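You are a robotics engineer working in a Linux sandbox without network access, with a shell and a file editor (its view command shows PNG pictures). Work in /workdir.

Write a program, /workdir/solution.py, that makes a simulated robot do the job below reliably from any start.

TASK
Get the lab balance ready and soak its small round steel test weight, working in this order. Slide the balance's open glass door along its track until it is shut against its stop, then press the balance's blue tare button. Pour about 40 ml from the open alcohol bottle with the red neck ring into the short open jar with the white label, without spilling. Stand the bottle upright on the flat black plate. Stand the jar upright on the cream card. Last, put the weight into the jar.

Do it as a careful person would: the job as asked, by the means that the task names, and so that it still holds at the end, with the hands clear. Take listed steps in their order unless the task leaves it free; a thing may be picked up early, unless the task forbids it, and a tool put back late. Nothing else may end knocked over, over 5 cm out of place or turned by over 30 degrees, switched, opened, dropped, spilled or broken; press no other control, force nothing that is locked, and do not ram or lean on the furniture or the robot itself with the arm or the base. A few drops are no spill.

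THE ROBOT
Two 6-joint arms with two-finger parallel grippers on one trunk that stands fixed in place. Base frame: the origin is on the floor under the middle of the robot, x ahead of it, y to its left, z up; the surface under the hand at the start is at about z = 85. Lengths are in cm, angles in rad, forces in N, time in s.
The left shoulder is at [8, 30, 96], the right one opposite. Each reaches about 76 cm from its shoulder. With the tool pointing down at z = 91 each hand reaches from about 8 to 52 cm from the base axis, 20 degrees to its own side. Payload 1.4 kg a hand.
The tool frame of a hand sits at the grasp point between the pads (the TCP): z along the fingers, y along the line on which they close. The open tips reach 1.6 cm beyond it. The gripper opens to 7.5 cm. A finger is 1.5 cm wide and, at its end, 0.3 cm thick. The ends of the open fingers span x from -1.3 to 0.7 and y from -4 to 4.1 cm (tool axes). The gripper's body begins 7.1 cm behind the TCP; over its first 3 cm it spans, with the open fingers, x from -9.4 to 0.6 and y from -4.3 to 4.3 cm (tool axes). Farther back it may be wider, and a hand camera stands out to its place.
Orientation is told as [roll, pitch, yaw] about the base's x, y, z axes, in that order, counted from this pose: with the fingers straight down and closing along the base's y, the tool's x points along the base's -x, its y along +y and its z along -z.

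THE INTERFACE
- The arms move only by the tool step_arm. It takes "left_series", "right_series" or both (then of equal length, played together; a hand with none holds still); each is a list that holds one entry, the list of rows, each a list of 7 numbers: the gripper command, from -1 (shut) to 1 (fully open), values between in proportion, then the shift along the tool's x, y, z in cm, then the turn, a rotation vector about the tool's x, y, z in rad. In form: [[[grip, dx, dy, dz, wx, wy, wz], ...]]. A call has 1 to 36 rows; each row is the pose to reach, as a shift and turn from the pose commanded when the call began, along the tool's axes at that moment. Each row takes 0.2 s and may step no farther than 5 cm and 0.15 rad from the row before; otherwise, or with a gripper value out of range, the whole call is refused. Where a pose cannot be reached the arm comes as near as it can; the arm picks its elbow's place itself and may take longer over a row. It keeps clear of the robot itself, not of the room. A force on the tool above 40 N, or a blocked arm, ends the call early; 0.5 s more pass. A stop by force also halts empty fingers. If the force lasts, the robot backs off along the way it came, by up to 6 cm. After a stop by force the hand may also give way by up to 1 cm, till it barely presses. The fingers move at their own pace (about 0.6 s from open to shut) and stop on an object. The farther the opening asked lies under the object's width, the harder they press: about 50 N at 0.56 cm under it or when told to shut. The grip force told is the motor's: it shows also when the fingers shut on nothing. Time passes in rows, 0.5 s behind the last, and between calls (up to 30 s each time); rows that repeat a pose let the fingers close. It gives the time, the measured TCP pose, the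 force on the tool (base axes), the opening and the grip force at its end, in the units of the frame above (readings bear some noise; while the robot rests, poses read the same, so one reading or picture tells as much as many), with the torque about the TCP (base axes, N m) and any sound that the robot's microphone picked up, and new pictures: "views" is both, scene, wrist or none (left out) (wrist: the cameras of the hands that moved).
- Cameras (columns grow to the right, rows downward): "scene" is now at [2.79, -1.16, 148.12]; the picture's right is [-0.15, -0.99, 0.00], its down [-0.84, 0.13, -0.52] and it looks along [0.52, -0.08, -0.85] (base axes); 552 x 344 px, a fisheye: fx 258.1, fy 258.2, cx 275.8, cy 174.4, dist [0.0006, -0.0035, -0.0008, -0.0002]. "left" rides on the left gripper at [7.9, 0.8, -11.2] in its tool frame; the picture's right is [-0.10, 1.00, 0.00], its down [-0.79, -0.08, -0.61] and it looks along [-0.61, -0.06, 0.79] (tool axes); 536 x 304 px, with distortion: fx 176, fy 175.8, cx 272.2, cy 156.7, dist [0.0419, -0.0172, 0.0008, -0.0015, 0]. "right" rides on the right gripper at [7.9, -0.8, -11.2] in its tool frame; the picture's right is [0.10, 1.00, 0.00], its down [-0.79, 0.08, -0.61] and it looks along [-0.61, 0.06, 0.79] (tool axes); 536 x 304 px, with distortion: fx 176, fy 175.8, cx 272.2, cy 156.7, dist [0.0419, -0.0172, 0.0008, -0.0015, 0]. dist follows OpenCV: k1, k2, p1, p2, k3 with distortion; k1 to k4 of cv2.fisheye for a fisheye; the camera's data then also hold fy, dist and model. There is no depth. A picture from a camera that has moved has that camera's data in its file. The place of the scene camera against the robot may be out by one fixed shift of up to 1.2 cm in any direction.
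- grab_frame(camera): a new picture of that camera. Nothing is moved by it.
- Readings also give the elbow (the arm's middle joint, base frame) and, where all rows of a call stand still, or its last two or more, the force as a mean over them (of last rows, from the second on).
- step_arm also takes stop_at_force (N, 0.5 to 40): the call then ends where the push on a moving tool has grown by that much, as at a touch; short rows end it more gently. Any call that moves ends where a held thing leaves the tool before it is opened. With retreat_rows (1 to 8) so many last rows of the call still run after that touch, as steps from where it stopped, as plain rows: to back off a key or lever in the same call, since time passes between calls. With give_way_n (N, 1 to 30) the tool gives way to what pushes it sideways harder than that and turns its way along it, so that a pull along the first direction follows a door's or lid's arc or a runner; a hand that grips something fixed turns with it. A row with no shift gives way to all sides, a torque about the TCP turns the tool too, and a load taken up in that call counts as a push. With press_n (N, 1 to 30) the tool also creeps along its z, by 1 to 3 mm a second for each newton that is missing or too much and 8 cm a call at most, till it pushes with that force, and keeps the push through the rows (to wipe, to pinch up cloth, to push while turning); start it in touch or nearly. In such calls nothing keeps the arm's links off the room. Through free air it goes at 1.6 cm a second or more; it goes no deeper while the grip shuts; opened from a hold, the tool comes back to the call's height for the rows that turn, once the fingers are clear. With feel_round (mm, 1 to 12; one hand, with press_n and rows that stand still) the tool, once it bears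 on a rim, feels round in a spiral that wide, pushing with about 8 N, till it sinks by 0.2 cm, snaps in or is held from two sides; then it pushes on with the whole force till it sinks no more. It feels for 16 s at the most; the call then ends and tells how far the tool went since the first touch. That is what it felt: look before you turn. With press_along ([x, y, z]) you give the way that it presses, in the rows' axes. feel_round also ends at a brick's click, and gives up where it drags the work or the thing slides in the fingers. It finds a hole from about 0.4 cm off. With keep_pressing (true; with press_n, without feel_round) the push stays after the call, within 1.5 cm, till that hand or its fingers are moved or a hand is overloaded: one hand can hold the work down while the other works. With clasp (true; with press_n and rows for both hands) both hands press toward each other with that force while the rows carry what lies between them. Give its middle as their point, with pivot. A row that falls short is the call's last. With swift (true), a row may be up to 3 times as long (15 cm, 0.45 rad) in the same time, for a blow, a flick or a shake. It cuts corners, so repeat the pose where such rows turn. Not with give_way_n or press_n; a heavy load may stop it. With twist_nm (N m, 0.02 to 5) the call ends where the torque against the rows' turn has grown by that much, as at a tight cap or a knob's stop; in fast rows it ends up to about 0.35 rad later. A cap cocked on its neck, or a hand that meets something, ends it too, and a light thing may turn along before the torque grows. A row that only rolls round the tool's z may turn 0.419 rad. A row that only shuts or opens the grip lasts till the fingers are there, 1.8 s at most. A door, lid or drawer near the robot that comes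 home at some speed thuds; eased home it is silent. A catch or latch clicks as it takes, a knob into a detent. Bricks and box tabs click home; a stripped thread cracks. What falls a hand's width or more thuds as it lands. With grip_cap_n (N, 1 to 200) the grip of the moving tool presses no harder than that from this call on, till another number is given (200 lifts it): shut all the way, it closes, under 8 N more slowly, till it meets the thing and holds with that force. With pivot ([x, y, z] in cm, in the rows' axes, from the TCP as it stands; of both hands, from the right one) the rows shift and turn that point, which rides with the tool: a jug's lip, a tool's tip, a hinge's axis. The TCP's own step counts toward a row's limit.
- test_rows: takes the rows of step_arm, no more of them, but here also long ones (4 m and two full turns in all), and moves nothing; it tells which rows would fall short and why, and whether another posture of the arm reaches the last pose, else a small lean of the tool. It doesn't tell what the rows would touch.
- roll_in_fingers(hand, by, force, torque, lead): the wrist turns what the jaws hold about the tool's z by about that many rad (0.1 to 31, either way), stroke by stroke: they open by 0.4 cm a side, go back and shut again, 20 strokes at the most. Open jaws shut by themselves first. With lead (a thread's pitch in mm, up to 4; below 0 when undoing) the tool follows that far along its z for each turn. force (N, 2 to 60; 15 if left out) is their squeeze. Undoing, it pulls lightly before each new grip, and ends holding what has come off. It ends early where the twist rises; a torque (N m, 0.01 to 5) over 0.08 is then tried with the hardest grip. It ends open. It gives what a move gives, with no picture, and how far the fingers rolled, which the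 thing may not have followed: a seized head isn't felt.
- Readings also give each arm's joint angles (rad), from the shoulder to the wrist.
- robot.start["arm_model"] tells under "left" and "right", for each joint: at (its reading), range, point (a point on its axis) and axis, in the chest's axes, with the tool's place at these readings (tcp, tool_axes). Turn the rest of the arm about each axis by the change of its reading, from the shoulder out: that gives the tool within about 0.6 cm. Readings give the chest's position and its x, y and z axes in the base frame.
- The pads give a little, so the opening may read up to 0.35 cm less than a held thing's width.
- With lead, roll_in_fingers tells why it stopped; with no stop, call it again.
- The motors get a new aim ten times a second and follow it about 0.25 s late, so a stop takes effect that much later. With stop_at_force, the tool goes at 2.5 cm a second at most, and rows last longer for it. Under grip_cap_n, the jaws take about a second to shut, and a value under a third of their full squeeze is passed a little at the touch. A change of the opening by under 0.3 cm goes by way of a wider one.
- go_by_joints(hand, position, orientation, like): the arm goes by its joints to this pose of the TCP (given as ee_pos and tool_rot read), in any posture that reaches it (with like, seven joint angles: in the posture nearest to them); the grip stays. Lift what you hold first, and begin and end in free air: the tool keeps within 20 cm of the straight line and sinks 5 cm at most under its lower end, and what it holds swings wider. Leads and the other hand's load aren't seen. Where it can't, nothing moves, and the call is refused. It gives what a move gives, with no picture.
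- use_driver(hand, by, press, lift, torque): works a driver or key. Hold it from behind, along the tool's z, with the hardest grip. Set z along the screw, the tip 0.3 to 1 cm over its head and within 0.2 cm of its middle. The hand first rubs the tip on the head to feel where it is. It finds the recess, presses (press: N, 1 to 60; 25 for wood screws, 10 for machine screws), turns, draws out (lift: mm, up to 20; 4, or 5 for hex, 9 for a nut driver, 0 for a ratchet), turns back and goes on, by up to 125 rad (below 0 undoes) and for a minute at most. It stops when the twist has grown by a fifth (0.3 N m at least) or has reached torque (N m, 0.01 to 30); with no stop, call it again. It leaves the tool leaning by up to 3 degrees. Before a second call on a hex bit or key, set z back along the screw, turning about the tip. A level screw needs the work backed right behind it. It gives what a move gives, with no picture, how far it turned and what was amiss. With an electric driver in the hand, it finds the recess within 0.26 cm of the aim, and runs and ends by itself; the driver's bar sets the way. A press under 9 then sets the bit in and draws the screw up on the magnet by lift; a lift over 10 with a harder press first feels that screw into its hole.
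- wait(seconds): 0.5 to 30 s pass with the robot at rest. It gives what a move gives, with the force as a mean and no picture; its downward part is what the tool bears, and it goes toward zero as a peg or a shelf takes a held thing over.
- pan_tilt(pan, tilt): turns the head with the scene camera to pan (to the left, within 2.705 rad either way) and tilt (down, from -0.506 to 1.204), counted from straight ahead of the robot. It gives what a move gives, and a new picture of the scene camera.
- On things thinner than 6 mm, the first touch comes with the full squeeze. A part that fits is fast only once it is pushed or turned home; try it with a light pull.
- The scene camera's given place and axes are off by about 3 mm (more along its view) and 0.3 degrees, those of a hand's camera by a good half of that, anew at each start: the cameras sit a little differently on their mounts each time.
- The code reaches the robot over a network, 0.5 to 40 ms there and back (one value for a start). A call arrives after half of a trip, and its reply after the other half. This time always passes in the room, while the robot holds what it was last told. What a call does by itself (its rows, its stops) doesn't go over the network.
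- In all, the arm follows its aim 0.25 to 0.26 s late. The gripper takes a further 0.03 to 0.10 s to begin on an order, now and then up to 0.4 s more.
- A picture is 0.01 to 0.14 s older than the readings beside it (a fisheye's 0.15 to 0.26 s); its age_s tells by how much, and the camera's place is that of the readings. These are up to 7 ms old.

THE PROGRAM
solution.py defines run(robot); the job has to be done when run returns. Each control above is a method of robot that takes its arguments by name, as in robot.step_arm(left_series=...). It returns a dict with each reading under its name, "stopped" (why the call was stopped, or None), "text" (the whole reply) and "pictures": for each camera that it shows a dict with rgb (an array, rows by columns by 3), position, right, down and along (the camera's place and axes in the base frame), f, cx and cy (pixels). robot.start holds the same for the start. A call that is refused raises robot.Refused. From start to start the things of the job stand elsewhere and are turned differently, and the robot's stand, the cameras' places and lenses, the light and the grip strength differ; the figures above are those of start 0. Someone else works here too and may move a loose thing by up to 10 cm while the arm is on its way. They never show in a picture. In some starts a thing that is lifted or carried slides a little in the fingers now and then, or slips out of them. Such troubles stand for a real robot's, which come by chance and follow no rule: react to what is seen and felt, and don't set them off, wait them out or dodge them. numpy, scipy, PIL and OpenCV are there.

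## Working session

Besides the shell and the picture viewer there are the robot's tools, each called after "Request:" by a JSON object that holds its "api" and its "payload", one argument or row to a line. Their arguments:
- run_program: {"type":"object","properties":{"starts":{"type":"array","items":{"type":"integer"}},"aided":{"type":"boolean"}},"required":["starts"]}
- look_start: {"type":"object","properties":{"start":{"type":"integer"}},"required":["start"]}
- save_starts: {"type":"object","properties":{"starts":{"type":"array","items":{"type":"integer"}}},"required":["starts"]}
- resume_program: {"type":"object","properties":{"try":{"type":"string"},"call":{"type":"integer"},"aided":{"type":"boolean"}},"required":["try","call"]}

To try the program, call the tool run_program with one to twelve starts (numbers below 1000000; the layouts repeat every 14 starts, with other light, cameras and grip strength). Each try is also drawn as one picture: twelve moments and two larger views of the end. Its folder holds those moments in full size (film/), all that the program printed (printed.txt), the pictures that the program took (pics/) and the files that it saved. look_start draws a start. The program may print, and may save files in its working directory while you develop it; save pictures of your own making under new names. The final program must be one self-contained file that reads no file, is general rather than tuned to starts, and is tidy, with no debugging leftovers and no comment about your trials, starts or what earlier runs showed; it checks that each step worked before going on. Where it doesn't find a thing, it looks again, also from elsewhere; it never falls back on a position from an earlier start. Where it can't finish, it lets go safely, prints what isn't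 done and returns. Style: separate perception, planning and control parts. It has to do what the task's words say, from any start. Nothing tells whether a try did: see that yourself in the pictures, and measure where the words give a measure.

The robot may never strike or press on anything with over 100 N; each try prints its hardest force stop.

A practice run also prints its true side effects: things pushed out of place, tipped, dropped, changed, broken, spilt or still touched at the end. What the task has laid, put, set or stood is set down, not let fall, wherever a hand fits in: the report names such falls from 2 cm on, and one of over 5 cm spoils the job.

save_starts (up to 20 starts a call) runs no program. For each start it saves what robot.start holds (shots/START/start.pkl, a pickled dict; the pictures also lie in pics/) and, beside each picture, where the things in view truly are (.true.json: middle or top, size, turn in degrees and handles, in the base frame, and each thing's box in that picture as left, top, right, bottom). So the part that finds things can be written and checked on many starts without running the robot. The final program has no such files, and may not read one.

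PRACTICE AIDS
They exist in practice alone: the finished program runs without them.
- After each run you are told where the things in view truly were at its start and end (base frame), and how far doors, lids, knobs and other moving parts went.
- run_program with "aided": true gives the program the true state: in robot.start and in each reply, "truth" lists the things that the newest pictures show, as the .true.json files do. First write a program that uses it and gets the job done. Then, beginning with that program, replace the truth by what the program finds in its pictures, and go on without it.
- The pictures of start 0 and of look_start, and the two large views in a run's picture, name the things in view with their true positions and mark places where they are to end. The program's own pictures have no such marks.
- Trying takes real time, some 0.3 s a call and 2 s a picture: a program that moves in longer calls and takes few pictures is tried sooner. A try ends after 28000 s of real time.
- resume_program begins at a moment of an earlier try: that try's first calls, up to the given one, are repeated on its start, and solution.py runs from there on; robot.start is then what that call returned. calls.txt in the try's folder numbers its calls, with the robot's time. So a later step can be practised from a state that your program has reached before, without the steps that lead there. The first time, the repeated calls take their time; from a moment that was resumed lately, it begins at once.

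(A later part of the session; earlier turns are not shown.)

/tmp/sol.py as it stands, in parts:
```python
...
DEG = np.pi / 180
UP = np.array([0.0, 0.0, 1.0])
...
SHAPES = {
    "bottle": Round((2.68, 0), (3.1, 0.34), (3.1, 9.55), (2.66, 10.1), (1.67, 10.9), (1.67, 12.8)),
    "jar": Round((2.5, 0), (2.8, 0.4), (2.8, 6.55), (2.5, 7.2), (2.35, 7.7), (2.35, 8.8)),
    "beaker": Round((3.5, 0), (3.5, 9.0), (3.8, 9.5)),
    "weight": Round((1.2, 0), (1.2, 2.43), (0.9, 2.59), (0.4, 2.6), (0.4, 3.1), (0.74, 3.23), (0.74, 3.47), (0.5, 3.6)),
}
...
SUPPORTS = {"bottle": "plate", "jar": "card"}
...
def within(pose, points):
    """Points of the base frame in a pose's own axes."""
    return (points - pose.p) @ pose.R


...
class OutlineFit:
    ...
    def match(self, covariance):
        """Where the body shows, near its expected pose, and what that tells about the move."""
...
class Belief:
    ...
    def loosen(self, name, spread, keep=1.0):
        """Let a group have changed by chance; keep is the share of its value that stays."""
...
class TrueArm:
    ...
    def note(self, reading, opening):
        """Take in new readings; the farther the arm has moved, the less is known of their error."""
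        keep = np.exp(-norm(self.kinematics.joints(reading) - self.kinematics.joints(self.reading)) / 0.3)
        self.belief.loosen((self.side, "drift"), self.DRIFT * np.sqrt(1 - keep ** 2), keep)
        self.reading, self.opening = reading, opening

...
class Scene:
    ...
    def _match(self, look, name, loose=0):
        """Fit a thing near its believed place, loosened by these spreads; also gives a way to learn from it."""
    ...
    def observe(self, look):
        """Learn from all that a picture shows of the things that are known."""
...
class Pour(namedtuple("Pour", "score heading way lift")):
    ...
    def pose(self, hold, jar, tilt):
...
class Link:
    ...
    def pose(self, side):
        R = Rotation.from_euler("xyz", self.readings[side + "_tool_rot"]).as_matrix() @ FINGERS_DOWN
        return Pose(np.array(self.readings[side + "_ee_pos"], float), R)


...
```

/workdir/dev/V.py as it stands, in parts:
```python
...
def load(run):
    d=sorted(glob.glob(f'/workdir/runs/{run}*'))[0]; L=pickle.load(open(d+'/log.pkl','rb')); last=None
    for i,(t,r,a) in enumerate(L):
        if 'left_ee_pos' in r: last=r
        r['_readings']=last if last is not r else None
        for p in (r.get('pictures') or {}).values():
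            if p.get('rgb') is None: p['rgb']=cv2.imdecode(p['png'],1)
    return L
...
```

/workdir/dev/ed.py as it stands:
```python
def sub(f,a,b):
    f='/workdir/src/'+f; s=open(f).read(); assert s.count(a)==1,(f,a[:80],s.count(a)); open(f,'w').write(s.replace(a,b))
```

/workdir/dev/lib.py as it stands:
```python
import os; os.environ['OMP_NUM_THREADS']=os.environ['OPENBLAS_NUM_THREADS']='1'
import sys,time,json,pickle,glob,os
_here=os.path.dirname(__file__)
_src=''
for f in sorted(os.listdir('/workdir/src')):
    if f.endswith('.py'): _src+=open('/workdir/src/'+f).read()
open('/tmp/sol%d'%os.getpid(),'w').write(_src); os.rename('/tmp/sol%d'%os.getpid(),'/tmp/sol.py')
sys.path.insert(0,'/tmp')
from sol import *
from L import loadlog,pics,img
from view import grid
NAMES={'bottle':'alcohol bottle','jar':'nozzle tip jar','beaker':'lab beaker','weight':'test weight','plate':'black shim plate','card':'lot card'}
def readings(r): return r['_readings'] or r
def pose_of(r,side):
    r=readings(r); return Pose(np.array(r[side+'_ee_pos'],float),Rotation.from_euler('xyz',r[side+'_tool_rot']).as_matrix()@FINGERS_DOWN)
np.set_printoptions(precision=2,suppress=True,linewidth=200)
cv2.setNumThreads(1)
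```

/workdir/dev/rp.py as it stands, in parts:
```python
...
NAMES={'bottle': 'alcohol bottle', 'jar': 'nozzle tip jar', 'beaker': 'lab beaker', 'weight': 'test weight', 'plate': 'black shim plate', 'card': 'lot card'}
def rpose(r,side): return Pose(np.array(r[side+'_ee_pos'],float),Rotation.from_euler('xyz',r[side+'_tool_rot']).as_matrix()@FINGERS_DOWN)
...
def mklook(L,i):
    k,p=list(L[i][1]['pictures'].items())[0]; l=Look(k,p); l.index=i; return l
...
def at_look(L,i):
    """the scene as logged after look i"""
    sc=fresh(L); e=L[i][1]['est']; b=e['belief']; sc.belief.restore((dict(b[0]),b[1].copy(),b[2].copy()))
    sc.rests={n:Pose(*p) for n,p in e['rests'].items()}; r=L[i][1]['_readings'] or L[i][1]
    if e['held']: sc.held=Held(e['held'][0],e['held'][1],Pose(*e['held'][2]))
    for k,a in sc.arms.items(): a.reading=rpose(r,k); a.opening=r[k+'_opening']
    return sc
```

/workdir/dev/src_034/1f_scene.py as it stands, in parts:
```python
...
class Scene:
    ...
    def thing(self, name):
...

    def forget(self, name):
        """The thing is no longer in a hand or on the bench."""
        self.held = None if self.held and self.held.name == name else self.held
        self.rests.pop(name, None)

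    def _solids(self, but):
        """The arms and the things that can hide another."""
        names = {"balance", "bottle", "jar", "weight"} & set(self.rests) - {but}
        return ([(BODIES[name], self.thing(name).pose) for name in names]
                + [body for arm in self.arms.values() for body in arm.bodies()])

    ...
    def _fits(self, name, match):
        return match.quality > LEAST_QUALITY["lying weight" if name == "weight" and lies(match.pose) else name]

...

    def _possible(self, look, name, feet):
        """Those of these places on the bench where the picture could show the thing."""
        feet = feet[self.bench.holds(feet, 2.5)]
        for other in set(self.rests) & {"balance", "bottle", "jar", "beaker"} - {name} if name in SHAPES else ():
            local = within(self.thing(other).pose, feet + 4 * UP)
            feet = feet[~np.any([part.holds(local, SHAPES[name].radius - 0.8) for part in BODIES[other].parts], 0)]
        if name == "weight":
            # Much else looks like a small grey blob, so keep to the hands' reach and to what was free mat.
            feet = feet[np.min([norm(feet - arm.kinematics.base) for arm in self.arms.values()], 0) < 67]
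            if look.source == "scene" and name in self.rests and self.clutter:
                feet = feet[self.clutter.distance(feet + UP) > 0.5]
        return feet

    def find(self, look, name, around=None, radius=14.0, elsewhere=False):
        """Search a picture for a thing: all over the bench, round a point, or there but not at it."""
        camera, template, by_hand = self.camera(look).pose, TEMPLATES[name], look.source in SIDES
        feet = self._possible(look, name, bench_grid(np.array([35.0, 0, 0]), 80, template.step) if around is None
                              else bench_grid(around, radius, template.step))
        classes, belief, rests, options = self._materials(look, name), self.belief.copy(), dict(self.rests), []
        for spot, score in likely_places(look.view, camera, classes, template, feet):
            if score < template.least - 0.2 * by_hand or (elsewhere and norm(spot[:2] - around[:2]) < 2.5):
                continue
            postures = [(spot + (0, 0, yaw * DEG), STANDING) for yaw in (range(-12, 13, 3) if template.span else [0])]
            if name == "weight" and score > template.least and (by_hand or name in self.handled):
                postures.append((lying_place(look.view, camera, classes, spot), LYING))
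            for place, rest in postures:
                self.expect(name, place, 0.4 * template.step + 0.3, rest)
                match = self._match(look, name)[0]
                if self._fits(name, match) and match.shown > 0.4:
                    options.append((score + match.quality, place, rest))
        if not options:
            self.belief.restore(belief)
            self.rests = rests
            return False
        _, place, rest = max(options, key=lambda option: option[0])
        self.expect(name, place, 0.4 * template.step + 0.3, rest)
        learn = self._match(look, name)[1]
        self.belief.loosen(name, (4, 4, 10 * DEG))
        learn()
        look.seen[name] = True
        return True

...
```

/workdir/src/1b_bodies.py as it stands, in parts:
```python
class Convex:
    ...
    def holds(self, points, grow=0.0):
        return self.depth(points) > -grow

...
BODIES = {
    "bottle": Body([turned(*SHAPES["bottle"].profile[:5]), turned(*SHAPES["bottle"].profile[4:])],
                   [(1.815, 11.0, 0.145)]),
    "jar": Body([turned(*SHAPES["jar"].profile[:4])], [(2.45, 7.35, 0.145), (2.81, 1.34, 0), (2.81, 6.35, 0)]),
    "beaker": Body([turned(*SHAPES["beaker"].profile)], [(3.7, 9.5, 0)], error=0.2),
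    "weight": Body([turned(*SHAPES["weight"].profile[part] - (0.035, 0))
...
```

```bash
cd /workdir && cat dev/ed.py && cat build.sh && tail -22 runs/035_start119/log.txt | cut -c1-200 && grep -n "def mouth_fit" -A28 src/2a_model.py && grep -n "MOUTH_RADIUS" src/0_base.py src/1b_bodies.py src/2a_model.py && cat dev/t13.py
```

```text
def sub(f,a,b):
    f='/workdir/src/'+f; s=open(f).read(); assert s.count(a)==1,(f,a[:80],s.count(a)); open(f,'w').write(s.replace(a,b))
#!/bin/bash
# build.sh [dev [extra.py]] : concatenates src into solution.py
cd /workdir; cat $(ls src/*.py | sort) > solution.py
if [ "$1" = dev ]; then [ -n "$2" ] && cat "$2" >> solution.py; cat dev/logwrap.py >> solution.py; fi
python3 -c "import solution" && wc -l solution.py; rm -rf __pycache__
251   find jar scene False [ 51.46 -14.35  85.03]   [0.35 1.  ]
251   find jar scene False [ 51.46 -14.35  85.03]   [0.35 1.  ]
252   find jar scene True [ 51.46 -14.35  85.03] [ 53.5  -15.22  85.  ] 0.0 [0.68 1.  ]
254 review/stand:2341/confirm S car+72 jar+64 bot+69 pla+87 bal+95 bea+58 but+91 kno+84 | car[-0.7  0.5] pla[0.1 0. ] bot[0.  0.1] jar[0.3 0.1]
254   TAKE jar left 5.0 head -43.63 lean 50.0
257 review/stand:2344/holding/travel/confirm L fin+76 car+72 jar+64 bal+87 pla+97 bot+75 bea+71 but+90 | d 0.11 0.1 | car[-0.7  0.6] pla[0. 0.] bot[-0.   0.2] jar[0.  0.1]
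259 review/stand:2344/holding/travel/confirm L fin+97 car+79 jar+60 pla+91 bot+75 bal+78 | d 0.05 0.1 | car[-0.6  0.6] pla[0.  0.1] bot[-0.1  0.2] jar[-0.   0.1]
262 review/stand:2344/holding/_grip:2130/align/confirm L fin+75 car+80 jar+75 pla+88 bot+81 bal+82 bea+70 kno+69 | d 0.10 0.1 | car[-0.6  0.6] pla[0.  0.1] bot[-0.1  0.2] jar[-0.1  0.2]
262   align True [-0.02 -0.16 -0.13] [-0.03 -0.28 -0.1 ]
266 review/stand:2344/holding/_grip:2133/align/confirm L fin+77 car+67 jar+60 pla+93 bot+83 bal?93 bea+69 | d 0.20 0.1 | car[-0.5  0.6] pla[0.  0.1] bot[-0.1  0.2] jar[-0.   0.2]
266   align True [ 0.   -0.09  0.08] [-0.28 -0.42  0.05]
270 review/stand:2344/holding/_grip:2133/align/confirm L fin+87 car!43 jar+54 pla+89 bot+80 bal?92 | d 0.16 0.0 | pla[0.  0.1] bot[-0.1  0.2] jar[-0.   0.2]
272 review/stand:2344/holding/_grip:2133/align/confirm L fin+80 car!44 jar+54 pla+92 bot+81 bal?91 | d 0.06 0.0 | pla[0. 0.] bot[-0.1  0.2] jar[-0.   0.2]
272   align True [ 0.01 -0.05 -0.01] [ 0.08 -0.2  -0.16]
275 review/stand:2344/holding/_grip:2138 L jar+57 car!37 bot+78 pla+94 bal?87 | d 0.10 0.0 | tilt 1.1 z 1.50 true 1 err [ 0.04  0.12 -0.  ] | pla[0. 0.] bot[-0.1  0.2]
277 review/stand:2354/align/confirm L jar+54 car!49 bot+82 pla+93 bal?87 | d 0.15 0.1 | tilt 0.4 z 2.08 true 1 err [-0.06  0.08 -0.12] | pla[0. 0.] bot[-0.1  0.2]
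278 review/stand:2354/align/confirm S car+81 bot+68 pla+87 bal+92 bea+51 but+93 kno+86 | tilt 0.4 z 2.08 true 1 err [ 0.03  0.09 -0.12] | car[-0.5  0.5] pla[-0.  0.] bot[-0.1  0.2]
278   align True [ 0.11 -0.03 -0.15] [ 0.2   0.36 -0.13]
280 review/stand:2355/set_down:2160/align L jar+54 car!53 bot+76 pla+89 bal?90 | d 0.01 0.0 | tilt 0.1 z 0.75 true 0 err [ 0.04  0.09 -0.05] | pla[-0.  0.] bot[-0.1  0.2]
280   align True [-0.09 -0.03  0.02] [-0.08  0.02  0.19]
282 review/stand:2355/set_down:2163 L jar+53 car!46 pla+91 bot+75 bal?89 | d 0.13 0.1 | tilt 0.2 z -0.09 true 0 err [ 0.03  0.2  -0.19] | pla[-0.  0.] bot[-0.1  0.2]
286 review/stand:2356/confirm L fin+76 jar+72 car+85 pla+91 bot?81 bal+73 bea+75 kno+67 | d 0.12 0.1 | car[-0.4  0.5] pla[0. 0.] jar[-0.1  0.2]
99:def mouth_fit(hold, opening, R, radius):
100-    """How deep a held thing can hang in a round mouth, and the middle of that mouth from the TCP."""
101-    sections = ndimage.zoom(np.array(FINGER), (5, 1), order=1)
102-    points, fit = np.vstack([finger_balls(opening, sections=sections), hold.balls()])[:, :3] @ R.T, None
103-    for depth in np.arange(0.5, SHAPES["jar"].height - 0.6, 0.125):
104-        middle, needed = cv2.minEnclosingCircle(np.float32(points[points[:, 2] < points[:, 2].min() + depth, :2]))
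105-        if needed > radius and fit:
106-            break
107-        fit = depth, np.r_[middle, points[:, 2].min() + depth]
108-    return fit
109-
110-
111-class Hold(namedtuple("Hold", "name foot axis")):
112-    """A thing in the fingers: the middle of its foot and its axis, in the tool's frame."""
113-
114-    @classmethod
115-    def of(cls, name, thing, tool):
116-        return cls(name, within(tool, thing.p), thing.R[:, 2] @ tool.R)
117-
118-    def balls(self):
119-        rings = [circle(radius, z, 12) for radius, z in SHAPES[self.name].profile]
120-        rings.append(circle(SHAPES[self.name].radius, 0.35 * SHAPES[self.name].height, 12))
121-        points = self.foot + np.vstack(rings) @ swing(UP, self.axis).T
122-        return np.c_[points, np.zeros(len(points))]
123-
124-    def height(self, tool):
125-        """How high its lowest point is over the bench when the tool has this pose."""
126-        return carried(tool, self.balls()[:, :3])[:, 2].min() - BENCH
127-
src/0_base.py:56:MOUTH_RADIUS = 2.15
from g1 import *
rows=[]
for d in sorted(glob.glob('/workdir/runs/0[1-9]*')):
    if not os.path.exists(d+'/log.pkl') or d[14:17]<(sys.argv[1] if len(sys.argv)>1 else '011'): continue
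    L=pickle.load(open(d+'/log.pkl','rb')); idx=[i for i,x in enumerate(L) if x[2] and x[2]['tool']=='step_arm' and '_dip' in x[0]]
    if not idx or 'truth' not in L[0][1]: continue
    side='left' if 'left_series' in L[idx[-1]][2]['args'] else 'right'
    op=[i for i in idx if L[i][1][side+'_opening']>1.7]
    if not op: continue
    a=op[-1]; b=[i for i in idx if i<a][-1]
    T=lambda i,n:([q for q in L[i][1].get('truth',[]) if q['name']==n]+[None])[0]
    w,j0,j1,j2,w2=T(b,'test weight'),T(b,'nozzle tip jar'),T(a,'nozzle tip jar'),T(idx[-1],'nozzle tip jar'),T(idx[-1],'test weight')
    if not(w and j0 and j2): continue
    R=Rotation.from_euler('xyz',L[b][1][side+'_tool_rot']).as_matrix()@FINGERS_DOWN; h=unit(level(R[:,2]))
    dj=np.array(j2['centre'])-j0['centre']; off=np.array(w['centre'])-j0['centre']
    rows.append((w['centre'][2]-87.2,'%-14s L%-2d %s lean %.0f fall %.1f wtilt %d off %.1f %.1f | jar moved %.1f (fwd %.1f) tilt %s | w end tilt %s'%(d[14:],int(d.split('start')[1])%14,side[0],np.arccos(-R[2,2])/DEG,w['centre'][2]-87.2,w['tilt'],off@h,off@np.cross(UP,h),norm(dj[:2]),dj@h,j1 and j1['tilt'],w2 and w2['tilt'])))
for r in sorted(rows): print(r[1])
```

```bash
cd /workdir && cat src/0_base.py src/2a_model.py
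```

```text
"""Shut the balance's door, tare it, pour alcohol into the jar, stand both away and soak the weight.

The file has four parts: perception, planning, control, and the job that ties them together.
Lengths are in cm, angles in rad, forces in N and volumes in ml; places are in the base frame.
"""
from collections import namedtuple
from functools import partial
from itertools import product

import cv2
import numpy as np
from scipy import ndimage
from scipy.sparse.csgraph import dijkstra
from scipy.spatial import ConvexHull, KDTree
from scipy.spatial.transform import Rotation

DEG = np.pi / 180
UP = np.array([0.0, 0.0, 1.0])
BENCH = 85.0
SIDES = ("left", "right")


class Failed(Exception):
    """A step could not be done."""


# ======================================================================================
# Shapes of the things
# ======================================================================================

class Round:
    """A turned shape, given by (radius, height) pairs from its foot to its top."""

    def __init__(self, *profile):
        self.profile = np.array(profile, float)
        self.radius = self.profile[:, 0].max()
        self.height = self.profile[-1, 1]

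    def radius_at(self, height):
        return np.interp(height, self.profile[:, 1], self.profile[:, 0])


SHAPES = {
    "bottle": Round((2.68, 0), (3.1, 0.34), (3.1, 9.55), (2.66, 10.1), (1.67, 10.9), (1.67, 12.8)),
    "jar": Round((2.5, 0), (2.8, 0.4), (2.8, 6.55), (2.5, 7.2), (2.35, 7.7), (2.35, 8.8)),
    "beaker": Round((3.5, 0), (3.5, 9.0), (3.8, 9.5)),
    "weight": Round((1.2, 0), (1.2, 2.43), (0.9, 2.59), (0.4, 2.6), (0.4, 3.1), (0.74, 3.23), (0.74, 3.47), (0.5, 3.6)),
}
FLATS = {"plate": (9.2, 6.2, 0.3), "card": (10.5, 7.4, 0.03)}
SUPPORTS = {"bottle": "plate", "jar": "card"}
CARRYING_HEIGHTS = {"bottle": 2.2, "jar": 2.2, "weight": 1.4}
LOADS = {"bottle": 1.5, "jar": 1.0, "weight": 1.0}
SQUEEZES = {"bottle": 30.0, "jar": 20.0, "weight": 15.0}
WIDTHS = {"bottle": 6.2, "jar": 5.6, "weight": 1.5}
LIP_RADIUS = 1.5
MOUTH_RADIUS = 2.15
WEIGHT_HEAD, WEIGHT_MIDDLE = 3.3, 1.5
# The tilt at which the alcohol reaches the bottle's lip, and how much runs out with each further rad.
FIRST_DROP, POURED_PER_TILT = 76.15 * DEG, 7.8 / DEG
AMOUNT = 40.0


class Balance:
    """The balance at a place. Its own axes point to its front, out of its door, and up."""

    BUTTON = np.array([9.37, 6.02, 6.2])
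    PANEL_NORMAL = np.array([0.38, 0.0, 0.925])
    KNOB_SHUT = np.array([3.0, 11.9, 19.7])
    TRACK = 10.8

    def __init__(self, x, y, yaw, gap=TRACK):
        self.origin = np.array([x, y, BENCH])
        self.yaw = yaw
        self.axes = rot(UP * yaw)
        self.gap = gap

    def place(self, local):
        return self.origin + np.asarray(local) @ self.axes.T

    def local(self, points):
        return (points - self.origin) @ self.axes

    def knob(self, gap=None):
        return self.place(self.KNOB_SHUT - [self.gap if gap is None else gap, 0, 0])


# ======================================================================================
# Poses and paths
# ======================================================================================

Pose = namedtuple("Pose", "p R")
FINGERS_DOWN = np.diag([-1.0, 1.0, -1.0])


def norm(v):
    return np.linalg.norm(v, axis=-1)


def unit(v):
    return v / norm(v)[..., None]


def level(v):
    """The horizontal part of a vector."""
    return v * np.array([1.0, 1.0, 0.0])


def compass(heading):
    return np.array([np.cos(heading), np.sin(heading), 0.0])


def bearing(v):
    return np.arctan2(v[1], v[0])


def wrap(angle):
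    return (angle + np.pi) % (2 * np.pi) - np.pi


def rot(vector):
    return Rotation.from_rotvec(vector).as_matrix()


def rotvec(matrix):
    return Rotation.from_matrix(matrix).as_rotvec()


def swing(a, b):
    """The least rotation that takes the direction a to the direction b."""
    axis = np.cross(a, b)
    return rot(axis / max(norm(axis), 1e-9) * np.arctan2(norm(axis), a @ b))


def aim(heading, lean, roll=0.0):
    """Tool axes with the fingers raised from straight down by lean, toward heading, and rolled."""
    return rot(UP * heading) @ rot([0, -lean, 0]) @ FINGERS_DOWN @ rot(UP * roll)


def carried(pose, local):
    """Points that are given in a pose's own axes, in the base frame."""
    return pose.p + local @ pose.R.T


def within(pose, points):
    """Points of the base frame in a pose's own axes."""
    return (points - pose.p) @ pose.R


def joined(outer, inner):
    return Pose(carried(outer, inner.p), outer.R @ inner.R)


def relative(outer, pose):
    return Pose(within(outer, pose.p), outer.R.T @ pose.R)


def shifted(pose, by):
    return Pose(pose.p + by, pose.R)


def through(*poses, spacing=1.5, turn=0.08):
    """A path (a Pose of arrays) along straight lines through these poses."""
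    points, axes = [poses[0].p[None]], [poses[0].R[None]]
    for a, b in zip(poses, poses[1:]):
        w = rotvec(b.R @ a.R.T)
        count = int(max(1, np.ceil(norm(b.p - a.p) / spacing), np.ceil(norm(w) / turn)))
        s = np.arange(1, count + 1)[:, None] / count
        points.append(a.p + s * (b.p - a.p))
        axes.append(rot(s * w) @ a.R)
    return Pose(np.concatenate(points), np.concatenate(axes))


def between(a, b, share):
    return Pose(a.p + share * (b.p - a.p), b.R)


def blended(start, path):
    """A path bent so that it begins at start."""
    rest = np.linspace(1, 0, len(path.p))[:, None] ** 2
    return Pose(path.p + rest * (start.p - path.p[0]), rot(rest * rotvec(start.R @ path.R[0].T)) @ path.R)


def at(path, index):
    return Pose(path.p[index], path.R[index])


def lies(thing):
    """Whether a thing with this pose is on its side."""
    return thing.R[2, 2] < 0.5


def lengths_along(path):
    return np.r_[0, np.cumsum(norm(np.diff(path.p, axis=0)))]


def circle(radius, height, count=24):
    a = np.arange(count) * 2 * np.pi / count
    return np.stack([radius * np.cos(a), radius * np.sin(a), np.full(count, height)], -1)


def lattice(xs, ys, zs):
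    return np.array(list(product(xs, ys, zs)), float)


# ======================================================================================
# Planning
# ======================================================================================

class Kinematics:
    """Closed-form kinematics of one arm: a turret, three parallel joints, and two in the wrist."""

    def __init__(self, model, chest):
        moving = [i for i, (low, high) in enumerate(model["range"]) if high > low]
        self.rest, self.limits, points, axes = (
            np.array(model[key], float)[moving] for key in ("at", "range", "point", "axis"))
        self.points, self.axes = points + chest, unit(axes)
        self.tool = Pose(np.array(model["tcp"]) + chest, rot(rotvec(np.array(model["tool_axes"]).T)))
        self.base = self.points[0]
        wrist = self.points[5] + self.axes[5] * ((self.points[4] - self.points[5]) @ self.axes[5])
        self.wrist = self.tool.R.T @ (wrist - self.tool.p)
        chain = np.vstack([self.points[1:4], wrist])
        plane = np.stack([(chain - self.base) @ np.cross(self.axes[1], UP), chain[:, 2]], -1)
        self.shoulder, self.links = plane[0], norm(np.diff(plane, axis=0))
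        fingers = self.tool.R[:, 2]
        self.signs = np.round([self.axes[0] @ UP, -1, -1, -1,
                               self.axes[4] @ np.cross(fingers, self.axes[1]), self.axes[5] @ fingers])
        self.zero = self.rest - self.signs * self._solve(self.tool)[0]

    def _solve(self, pose):
        wrist = pose.p + pose.R @ self.wrist
        out = unit(level(wrist - self.base))
        fingers = pose.R[..., 2]
        sideways = np.arcsin(np.clip((fingers * np.cross(UP, out)).sum(-1), -1, 1))
        hand = np.arctan2(fingers[..., 2], (fingers * out).sum(-1))
        upper, fore, last = self.links
        dr = norm(level(wrist - self.base)) - last * np.cos(hand) - self.shoulder[0]
        dz = wrist[..., 2] - last * np.sin(hand) - self.shoulder[1]
        bend = np.arccos(np.clip((dr ** 2 + dz ** 2 - upper ** 2 - fore ** 2) / (2 * upper * fore), -1, 1))
        rise = np.arctan2(dz, dr) + np.arctan2(fore * np.sin(bend), upper + fore * np.cos(bend))
        back = np.cos(hand)[..., None] * UP - np.sin(hand)[..., None] * out
        roll = np.arctan2((pose.R[..., 1] * back).sum(-1), -(pose.R[..., 0] * back).sum(-1))
        angles = np.stack([np.arctan2(out[..., 1], out[..., 0]), rise, -bend,
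                           hand - rise + bend, sideways, roll], -1)
        shoulder = level(self.base) + self.shoulder[0] * out + self.shoulder[1] * UP
        elbow = shoulder + upper * (np.cos(rise)[..., None] * out + np.sin(rise)[..., None] * UP)
        knuckle = shoulder + dr[..., None] * out + dz[..., None] * UP
        links = [elbow + s * (knuckle - elbow) for s in (0, 0.25, 0.5, 0.75, 1)]
        links += [(knuckle + wrist) / 2, wrist + 6 * back]
        return angles, np.stack(links, -2)

    def joints(self, pose):
        return self.zero + self.signs * self._solve(pose)[0]

    def posture(self, pose, offsets=0):
        """How far the joints' readings stay from their ends, and the middles of balls that fill the links."""
        angles, links = self._solve(pose)
        q = self.zero + self.signs * angles - offsets
        slack = np.minimum(q - self.limits[:, 0], self.limits[:, 1] - q).min(-1)
        return np.minimum(slack, -angles[..., 2] - 0.15), links

    def forward(self, q):
        """The tool's pose at these joint angles, with a point on each joint's axis and that axis."""
        R, t, points, axes = np.eye(3), np.zeros(3), [], []
        for point, axis, angle in zip(self.points, self.axes, q - self.rest):
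            points.append(R @ point + t)
            axes.append(R @ axis)
            step = cv2.Rodrigues(axis * angle)[0]
            R, t = R @ step, R @ (point - step @ point) + t
        return Pose(R @ self.tool.p + t, R @ self.tool.R), np.array(points), np.array(axes)

    def heading_to(self, point):
        return bearing(point - self.base)


LINK_RADIUS = 3.7
# Sections of a finger along the tool's z: z, x of its back edge, thickness in front and at the back.
FINGER = [(1.6, -0.6, 0.2, 0.2), (0.6, -1.5, 0.4, 0.3), (-0.6, -2.6, 0.65, 0.5), (-2.0, -3.9, 1.15, 0.8),
          (-3.2, -5.0, 1.65, 1.0), (-4.5, -7.0, 2.2, 1.3), (-5.6, -9.7, 2.5, 1.5), (-7.0, -9.7, 2.5, 1.5)]
FINGER_FRONT = 0.65
PALM = [(x, y, z, 0.0) for x in (-9.9, -6.3, -2.7, 0.9) for y in (-4.3, 0, 4.3) for z in (-6.5, -8.5)]
MOTORS = [(-4.4, 0, -11, 3), (-4.4, 0, -15, 3), (-4.4, 0, -19, 3), (-8, 0, -10, 1.8)]
CAMERA_STALK = [(1, 0, -12.2, 0.6), (3.2, 0, -12.2, 0.7), (5.4, 0, -12, 0.9), (8.7, 0, -11.7, 2.0)]


def finger_balls(opening, sides=(-1, 1), sections=FINGER):
    balls = []
    for (z, back, front_thickness, back_thickness), side in product(sections, sides):
        for s in (0, 0.5, 1):
            x = FINGER_FRONT + s * (back - FINGER_FRONT)
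            thickness = front_thickness + s * (back_thickness - front_thickness)
            balls.append((x, side * (opening / 2 + thickness), z, 0.0))
        balls.append((back, side * opening / 2, z, 0.0))
    return np.array(balls)


def hand_balls(opening):
    """Balls (x, y, z, radius) in the tool's frame that stand for the hand."""
    return np.vstack([finger_balls(opening), PALM, MOTORS, CAMERA_STALK])


def mouth_fit(hold, opening, R, radius):
    """How deep a held thing can hang in a round mouth, and the middle of that mouth from the TCP."""
    sections = ndimage.zoom(np.array(FINGER), (5, 1), order=1)
    points, fit = np.vstack([finger_balls(opening, sections=sections), hold.balls()])[:, :3] @ R.T, None
    for depth in np.arange(0.5, SHAPES["jar"].height - 0.6, 0.125):
        middle, needed = cv2.minEnclosingCircle(np.float32(points[points[:, 2] < points[:, 2].min() + depth, :2]))
        if needed > radius and fit:
            break
        fit = depth, np.r_[middle, points[:, 2].min() + depth]
    return fit


class Hold(namedtuple("Hold", "name foot axis")):
    """A thing in the fingers: the middle of its foot and its axis, in the tool's frame."""

    @classmethod
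    def of(cls, name, thing, tool):
        return cls(name, within(tool, thing.p), thing.R[:, 2] @ tool.R)

    def balls(self):
        rings = [circle(radius, z, 12) for radius, z in SHAPES[self.name].profile]
        rings.append(circle(SHAPES[self.name].radius, 0.35 * SHAPES[self.name].height, 12))
        points = self.foot + np.vstack(rings) @ swing(UP, self.axis).T
        return np.c_[points, np.zeros(len(points))]

    def height(self, tool):
        """How high its lowest point is over the bench when the tool has this pose."""
        return carried(tool, self.balls()[:, :3])[:, 2].min() - BENCH

    def spot(self, tool):
        """The point of the bench that is then under its middle."""
        return level(carried(tool, self.foot + self.axis * SHAPES[self.name].height / 2)) + BENCH * UP

    def upright(self, heading):
        """Tool axes that hold the thing upright with the fingers toward this heading."""
        R = swing(self.axis, UP)
        return rot(UP * (heading - bearing(np.cross(R[:, 1], UP)))) @ R

    def over(self, spot, R):
        """The pose with these tool axes that has the thing's middle over a spot and its lowest point level with it."""
        middle = R @ (self.foot + self.axis * SHAPES[self.name].height / 2)
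        return Pose(spot - level(middle) - UP * (R[..., 2, :] @ self.balls()[:, :3].T).min(-1)[..., None], R)

    def standing(self, foot, heading):
        return self.over(foot, self.upright(heading))


def box_distance(points, low, high):
    d = np.maximum(np.array(low) - points, points - np.array(high))
    return norm(np.maximum(d, 0)) + np.minimum(d.max(-1), 0)


class World:
    """What the scene holds at one moment, as the planner needs it."""

    def __init__(self, scene):
        self.balance = Balance(*scene.belief["balance"], scene.belief["gap"][0])
        self.things = {name: scene.thing(name).pose for name in scene.rests}
        self.obstacles = set(scene.resting()) & set(SHAPES)
        self.bench, self.clutter = scene.bench, scene.clutter
        self.kinematics = {side: arm.kinematics for side, arm in scene.arms.items()}
        self.offsets = {side: scene.belief[side, "offsets"] for side in SIDES}

    def top(self, name):
        """The middle of a flat thing's upper face."""
        return self.things[name].p + UP * FLATS[name][2]

    def free_spots(self, name):
        """Places on the mat round a thing that are clear of the mat's edge and of the other things."""
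        spots = bench_grid(self.things[name].p, 18, 3.0)
        gaps = [self.distance(spots + 2 * UP, (name,)), self.clutter.distance(spots + 2 * UP)]
        gaps += [norm(spots - self.things[flat].p) - 2 for flat in set(FLATS) & set(self.things)]
        return spots[self.bench.holds(spots, -4) & (np.min(gaps, 0) > 6)]

    def hazard(self, feet):
        """What a cm of carrying costs at these points: more where a thing that slips would fall far or off the edge."""
        return 1 + 6 * np.clip(np.maximum(8 - self.bench.depth(feet), feet[..., 2] - BENCH - 2.5) / 8, 0, 1)

    def distance(self, points, skip=()):
        """From each point to the nearest known obstacle above the bench."""
        distances = [np.full(points.shape[:-1], 50.0)]
        if "balance" not in skip:
            q = self.balance.local(points)
            panel = (q - Balance.BUTTON) @ Balance.PANEL_NORMAL + 0.25
            distances += [box_distance(q, (-16.6, -10.6, 0), (6.5, 10.6, 31)),
                          np.maximum(box_distance(q, (5, -10.3, 0), (16.8, 10.3, 8)), panel),
                          box_distance(q, (-11.2 - self.balance.gap, 9.6, 8), (0, 10.5, 30))]
            if "knob" not in skip:
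                distances.append(norm(points - self.balance.knob()) - 1.0)
        for name in self.obstacles - set(skip):
            q = within(self.things[name], points)
            out, over = norm(q[..., :2]) - SHAPES[name].radius_at(q[..., 2]), q[..., 2] - SHAPES[name].height
            distances.append(np.where((out > 0) & (over > 0), np.hypot(out, over), np.maximum(out, over)))
        return np.min(distances, 0)
```

```bash
cd /workdir && cat > /tmp/e1.py <<'EOF'
import sys; sys.path.insert(0,'/workdir/dev')
from ed import sub
sub('1f_scene.py','''    def forget(self, name):
        """The thing is no longer in a hand or on the bench."""
        self.held = None if self.held and self.held.name == name else self.held
        self.rests.pop(name, None)
''','''    def forget(self, name):
        """The thing is no longer in a hand or on the bench."""
        self.held = None if self.held and self.held.name == name else self.held
        self.rests.pop(name, None)

    def jolt(self, name):
        """A knock may have shifted this thing a little, and its support with it."""
        self.belief.loosen(name, (1.2, 1.2, 0))
        self.belief.loosen(SUPPORTS[name], (0.7, 0.7, 4 * DEG))
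''')
sub('1f_scene.py','''    def _possible(self, look, name, feet):
        """Those of these places on the bench where the picture could show the thing."""
        feet = feet[self.bench.holds(feet, 2.5)]
        for other in set(self.rests) & {"balance", "bottle", "jar", "beaker"} - {name} if name in SHAPES else ():
            local = within(self.thing(other).pose, feet + 4 * UP)
            feet = feet[~np.any([part.holds(local, SHAPES[name].radius - 0.8) for part in BODIES[other].parts], 0)]
        if name == "weight":
''','''    def _vacant(self, name, feet):
        """Whether the other things leave room for a thing at each of these places."""
        vacant = np.ones(len(feet), bool)
        for other in set(self.rests) & {"balance", "bottle", "jar", "beaker"} - {name} if name in SHAPES else ():
            local = within(self.thing(other).pose, feet + 4 * UP)
            vacant &= ~np.any([part.holds(local, SHAPES[name].radius - 0.8) for part in BODIES[other].parts], 0)
        return vacant

    def _possible(self, look, name, feet):
        """Those of these places on the bench where the picture could show the thing."""
        feet = feet[self.bench.holds(feet, 2.5) & self._vacant(name, feet)]
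        if name == "weight":
''')
sub('1f_scene.py','''                if self._fits(name, match) and match.shown > 0.4:
''','''                if self._fits(name, match) and match.shown > 0.4 and self._vacant(name, match.pose.p[None])[0]:
''')
EOF
cp -r src dev/src_035; python3 /tmp/e1.py; cat dev/V.py | head -20; sed -n 1,127p src/1b_bodies.py | grep -n "def holds" -A8; grep -n "bottle" runs/035_start117/printed.txt | head; grep -n "TAKE bottle" runs/035_start117/log.txt; python3 - <<'EOF'
import pickle
L=pickle.load(open('/workdir/runs/035_start117/log.pkl','rb'))
for t in L[255][1]['truth']: print(t['name'],t.get('centre'))
EOF
```

```text
# V.py RUN ncols scale name|- idx...   overlays of the logged estimates (name: crop round that thing)
from g1 import *
def load(run):
    d=sorted(glob.glob(f'/workdir/runs/{run}*'))[0]; L=pickle.load(open(d+'/log.pkl','rb')); last=None
    for i,(t,r,a) in enumerate(L):
        if 'left_ee_pos' in r: last=r
        r['_readings']=last if last is not r else None
        for p in (r.get('pictures') or {}).values():
            if p.get('rgb') is None: p['rgb']=cv2.imdecode(p['png'],1)
    return L
def draw(L,i,sc,name,w=420,h=460,marks=True):
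    t,r,a=L[i]; k,p=list(r['pictures'].items())[0]; v=View(p); im=big(v,sc); e=r.get('est')
    if e:
        cam=Pose(*e['camera'])
        for n,q in e['things'].items():
            if marks: overlay(im,v,cam,BODIES[n],Pose(*q),sc,{True:(0,255,0),False:(0,0,255),None:(0,200,255)}[e['seen'].get(n)])
    if name!='-' and e: im=cut(im,v,v.pixels(within(cam,carried(Pose(*e['things'][name]),BODIES[name].middle))),sc,w,h)
    elif k!='scene': im=np.ascontiguousarray(im[::-1,::-1])
    cv2.putText(im,'%d %s'%(i,t[-40:]),(4,14),0,.45,(0,255,255),1,cv2.LINE_AA); return im
if __name__=='__main__':
21:    def holds(self, points, grow=0.0):
22-        return self.depth(points) > -grow
23-
24-    def covers(self, eye, points, grow=0.0, reach=1.0):
25-        """Whether the sights from the eye to these points, reach times as long, pass through it."""
26-        slopes = (points - eye) @ self.planes[:, :3].T + 1e-12
27-        crossings = (grow - self.planes @ np.r_[eye, 1]) / slopes
28-        return np.where(slopes < 0, crossings, 0).max(1) < np.where(slopes > 0, crossings, reach).min(1)
29-
36: 58   TAKE bottle right 4.26 head 12.41 lean 68.0
49: 86   TAKE bottle right 4.29 head 12.36 lean 68.0
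lab balance side door [69.7, 5.2, 104.2]
lab balance tare button [67.4, 17.6, 91.1]
alcohol bottle [56.6, -20.2, 91.7]
nozzle tip jar [53.5, 2.8, 89.4]
black shim plate [56.2, -20.2, 85.1]
lot card [54.6, 2.3, 85.0]
test weight [53.8, 2.7, 86.6]
nozzle tip [55.0, -45.0, 86.5]
nozzle tip [55.0, -42.0, 86.5]
pre-inked stamp [55.0, 65.0, 88.7]
```

```bash
cd /workdir && export MALLOC_TRIM_THRESHOLD_=1000000000 MALLOC_MMAP_THRESHOLD_=1000000000 && head -20 dev/g1.py && ./build.sh && cat > dev/t14.py <<'EOF'
# the review's first look, with the jar jolted
from rp import *
for d in sorted(glob.glob('/workdir/runs/*')):
    if not os.path.exists(d+'/log.pkl') or d[14:17] not in sys.argv[1:]: continue
    L=load(d[14:]+'*' if False else d[14:]) if False else None
    L=pickle.load(open(d+'/log.pkl','rb')); last=None
    for i,(t,r,a) in enumerate(L):
        if 'left_ee_pos' in r: last=r
        r['_readings']=last if last is not r else None
    rv=[i for i,x in enumerate(L) if x[0].startswith('review') and x[1].get('est')]
    if not rv: continue
    i=rv[0]; j=max(k for k in range(i) if L[k][1].get('est'))
    for p in L[i][1]['pictures'].values(): p['rgb']=cv2.imdecode(p['png'],1)
    out=[]
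    for jolt in (0,1):
        sc=at_look(L,j); sc.forget('weight'); r=L[i][1]['_readings'] or L[i][1]
        for k,a in sc.arms.items(): a.note(rpose(r,k),r[k+'_opening'])
        if jolt: sc.jolt('jar')
        look=mklook(L,i); sc.observe(look)
        T={t['name']:t for t in L[i][1].get('truth',[])}
        s=''
        for n in ('jar','card'):
            s+=' %s %s q%.2f'%(n,look.seen[n],sc._match(look,n)[0].quality)+(' err %s'%(sc.thing(n).pose.p[:2]-T[NAMES[n]]['centre'][:2]).round(1) if NAMES[n] in T else ' at %s'%sc.thing(n).pose.p[:2].round(1))
        out.append(s)
    print(d[14:],' | '.join(out))
EOF
cd dev && python3 t14.py 035 028 025
```

```text
# camera pose from truth-placed things, each picture on its own -> /tmp/cams.pkl
from lib import *
from v2 import truth_balance
RUNS=['008_start0']+['009_start%d'%i for i in (1,2,3,4,5,6,7,8,9,11,12,13)]
def ll(run):
    import L as LL
    d=f'/workdir/runs/{run}'
    L=pickle.load(open(d+'/log.pkl','rb')); last=None
    for i,(t,r,a) in enumerate(L):
        if 'left_ee_pos' in r: last=r
        r['_readings']=last if last is not r else None
        for p in (r.get('pictures') or {}).values():
            if p.get('rgb') is None: p['rgb']=cv2.imdecode(p['png'],1)
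    return L
def truth_poses(r,b):
    out={}
    for th in r.get('truth',[]):
        for k,n in NAMES.items():
            if th['name']==n and th['tilt']==0 and abs(th['foot_top_z'][0]-85)<.35:
                out[k]=Pose(np.r_[th['centre'][:2],th['foot_top_z'][0]],rot(UP*th['yaw']*DEG))
2444 solution.py
025_start18  jar True q0.48 err [-1.1 -0.8] card True q0.79 err [-0.2 -0.1] |  jar True q0.74 err [ 0. -0.] card True q0.80 err [-0.4 -0.1]
025_start25  jar True q0.59 err [0.2 0.1] card True q0.90 err [0.2 0.2] |  jar True q0.60 err [-0.4 -0.1] card True q0.91 err [0.2 0.1]
025_start26  jar True q0.60 err [-0.1  0.1] card True q0.97 err [-0.   0.1] |  jar True q0.68 err [ 0.4 -0.1] card True q0.97 err [0. 0.]
025_start28  jar True q0.62 err [0.4 0.2] card True q0.83 err [0.1 0.1] |  jar True q0.60 err [ 0.1 -0.1] card True q0.83 err [0.1 0. ]
025_start37  jar True q0.62 err [ 0.3 -0.1] card True q0.68 err [ 0.3 -0. ] |  jar True q0.65 err [ 0.4 -0.1] card True q0.81 err [-0.4  0. ]
025_start55  jar True q0.56 err [-0.1  0.2] card True q0.93 err [0.1 0.2] |  jar True q0.56 err [-0.1  0.2] card True q0.93 err [0.  0.2]
028_start100  jar True q0.61 at [50.9 -4.3] card True q0.73 at [50.7 -4.1] |  jar True q0.62 at [51.  -4.2] card True q0.78 at [50.4 -4.1]
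028_start101  jar True q0.54 at [45.1  6.2] card True q0.85 at [45.   6.1] |  jar True q0.56 at [45.2  6.1] card True q0.86 at [44.9  6. ]
028_start102  jar True q0.61 at [50.5  7.4] card True q0.83 at [50.7  7.4] |  jar True q0.61 at [50.5  7.7] card True q0.86 at [50.5  7.6]
028_start103  jar True q0.63 at [54.6  2.2] card True q0.97 at [54.7  2.2] |  jar True q0.67 at [54.9  2.2] card True q0.97 at [54.6  2.2]
028_start104  jar True q0.64 at [49.7  1.9] card True q0.78 at [49.8  1.9] |  jar True q0.64 at [49.   1.8] card True q0.78 at [49.7  1.8]
028_start105  jar True q0.64 at [ 51.3 -15.1] card True q0.95 at [ 51.1 -14.8] |  jar True q0.69 at [ 51.5 -15.1] card True q0.95 at [ 51.1 -14.8]
028_start106  jar True q0.60 at [50.   7.5] card True q0.88 at [50.   7.4] |  jar True q0.61 at [49.4  7.3] card True q0.83 at [49.9  7.4]
028_start107  jar True q0.67 at [45.7  9.6] card True q0.73 at [45.6  9.5] |  jar True q0.68 at [45.8  9.7] card True q0.79 at [45.1  9.5]
028_start109  jar True q0.63 at [52.2  9.4] card True q0.95 at [52.4  9.4] |  jar True q0.63 at [52.3  9.4] card True q0.95 at [52.3  9.4]
028_start111  jar True q0.55 at [ 39.8 -39.7] card True q0.88 at [ 39.9 -39.7] |  jar True q0.57 at [ 39.5 -39.2] card True q0.89 at [ 39.9 -39.6]
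028_start98  jar True q0.68 at [45.5  7. ] card True q0.84 at [45.5  7.1] |  jar True q0.66 at [45.4  6.9] card True q0.84 at [45.4  7. ]
028_start99  jar True q0.63 at [48.5  9.2] card True q0.76 at [48.6  9.2] |  jar True q0.63 at [48.6  9.2] card True q0.75 at [48.5  9.2]
035_start109  jar True q0.55 err [ 0.2 -0.2] card True q0.93 err [ 0.2 -0. ] |  jar True q0.59 err [ 0.3 -0.2] card True q0.93 err [ 0.1 -0.1]
035_start110  jar True q0.63 err [-0.1  0.1] card True q0.96 err [-0.1  0.1] |  jar True q0.66 err [ 0.  -0.1] card True q0.96 err [-0.2  0. ]
035_start112  jar True q0.65 err [0.  0.1] card True q0.88 err [-0.  0.] |  jar True q0.66 err [ 0.2 -0.1] card True q0.87 err [-0.1 -0.1]
035_start113  jar True q0.66 err [-0.  0.] card True q0.75 err [-0.  0.] |  jar True q0.61 err [0.2 0. ] card True q0.77 err [-0.2 -0.1]
035_start114  jar True q0.64 err [ 0.1 -0.1] card True q0.86 err [ 0.2 -0.1] |  jar True q0.63 err [ 0.3 -0.2] card True q0.88 err [-0.1 -0.1]
035_start115  jar True q0.65 err [-0.1 -0.1] card True q0.86 err [ 0.  -0.2] |  jar True q0.69 err [ 0.2 -0.2] card True q0.88 err [-0.  -0.2]
035_start116  jar True q0.55 err [-0.   0.5] card True q0.82 err [-0.   0.4] |  jar True q0.54 err [0.4 0.5] card True q0.84 err [-0.3  0.4]
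035_start117  jar False q0.25 err [ 1.6 -0.9] card True q0.87 err [ 0.5 -0.3] |  jar True q0.61 err [-0.4 -0. ] card True q0.96 err [ 0.1 -0.1]
035_start118  jar True q0.57 err [-0.2 -0. ] card True q0.84 err [-0.1 -0. ] |  jar True q0.63 err [-0.3 -0.1] card True q0.85 err [-0.3 -0. ]
035_start119  jar False q0.34 err [-1.7  1. ] card True q0.77 err [-0.8  0.6] |  jar True q0.66 err [0.1 0.1] card True q0.96 err [-0.2  0.2]
035_start120  jar True q0.65 err [ 0.4 -0.1] card True q0.90 err [0.2 0. ] |  jar True q0.66 err [ 0.4 -0. ] card True q0.90 err [ 0.2 -0. ]
035_start121  jar True q0.58 err [0.  0.3] card True q0.64 err [0.1 0.3] |  jar True q0.58 err [0.2 0.3] card True q0.80 err [-0.5  0.4]
```

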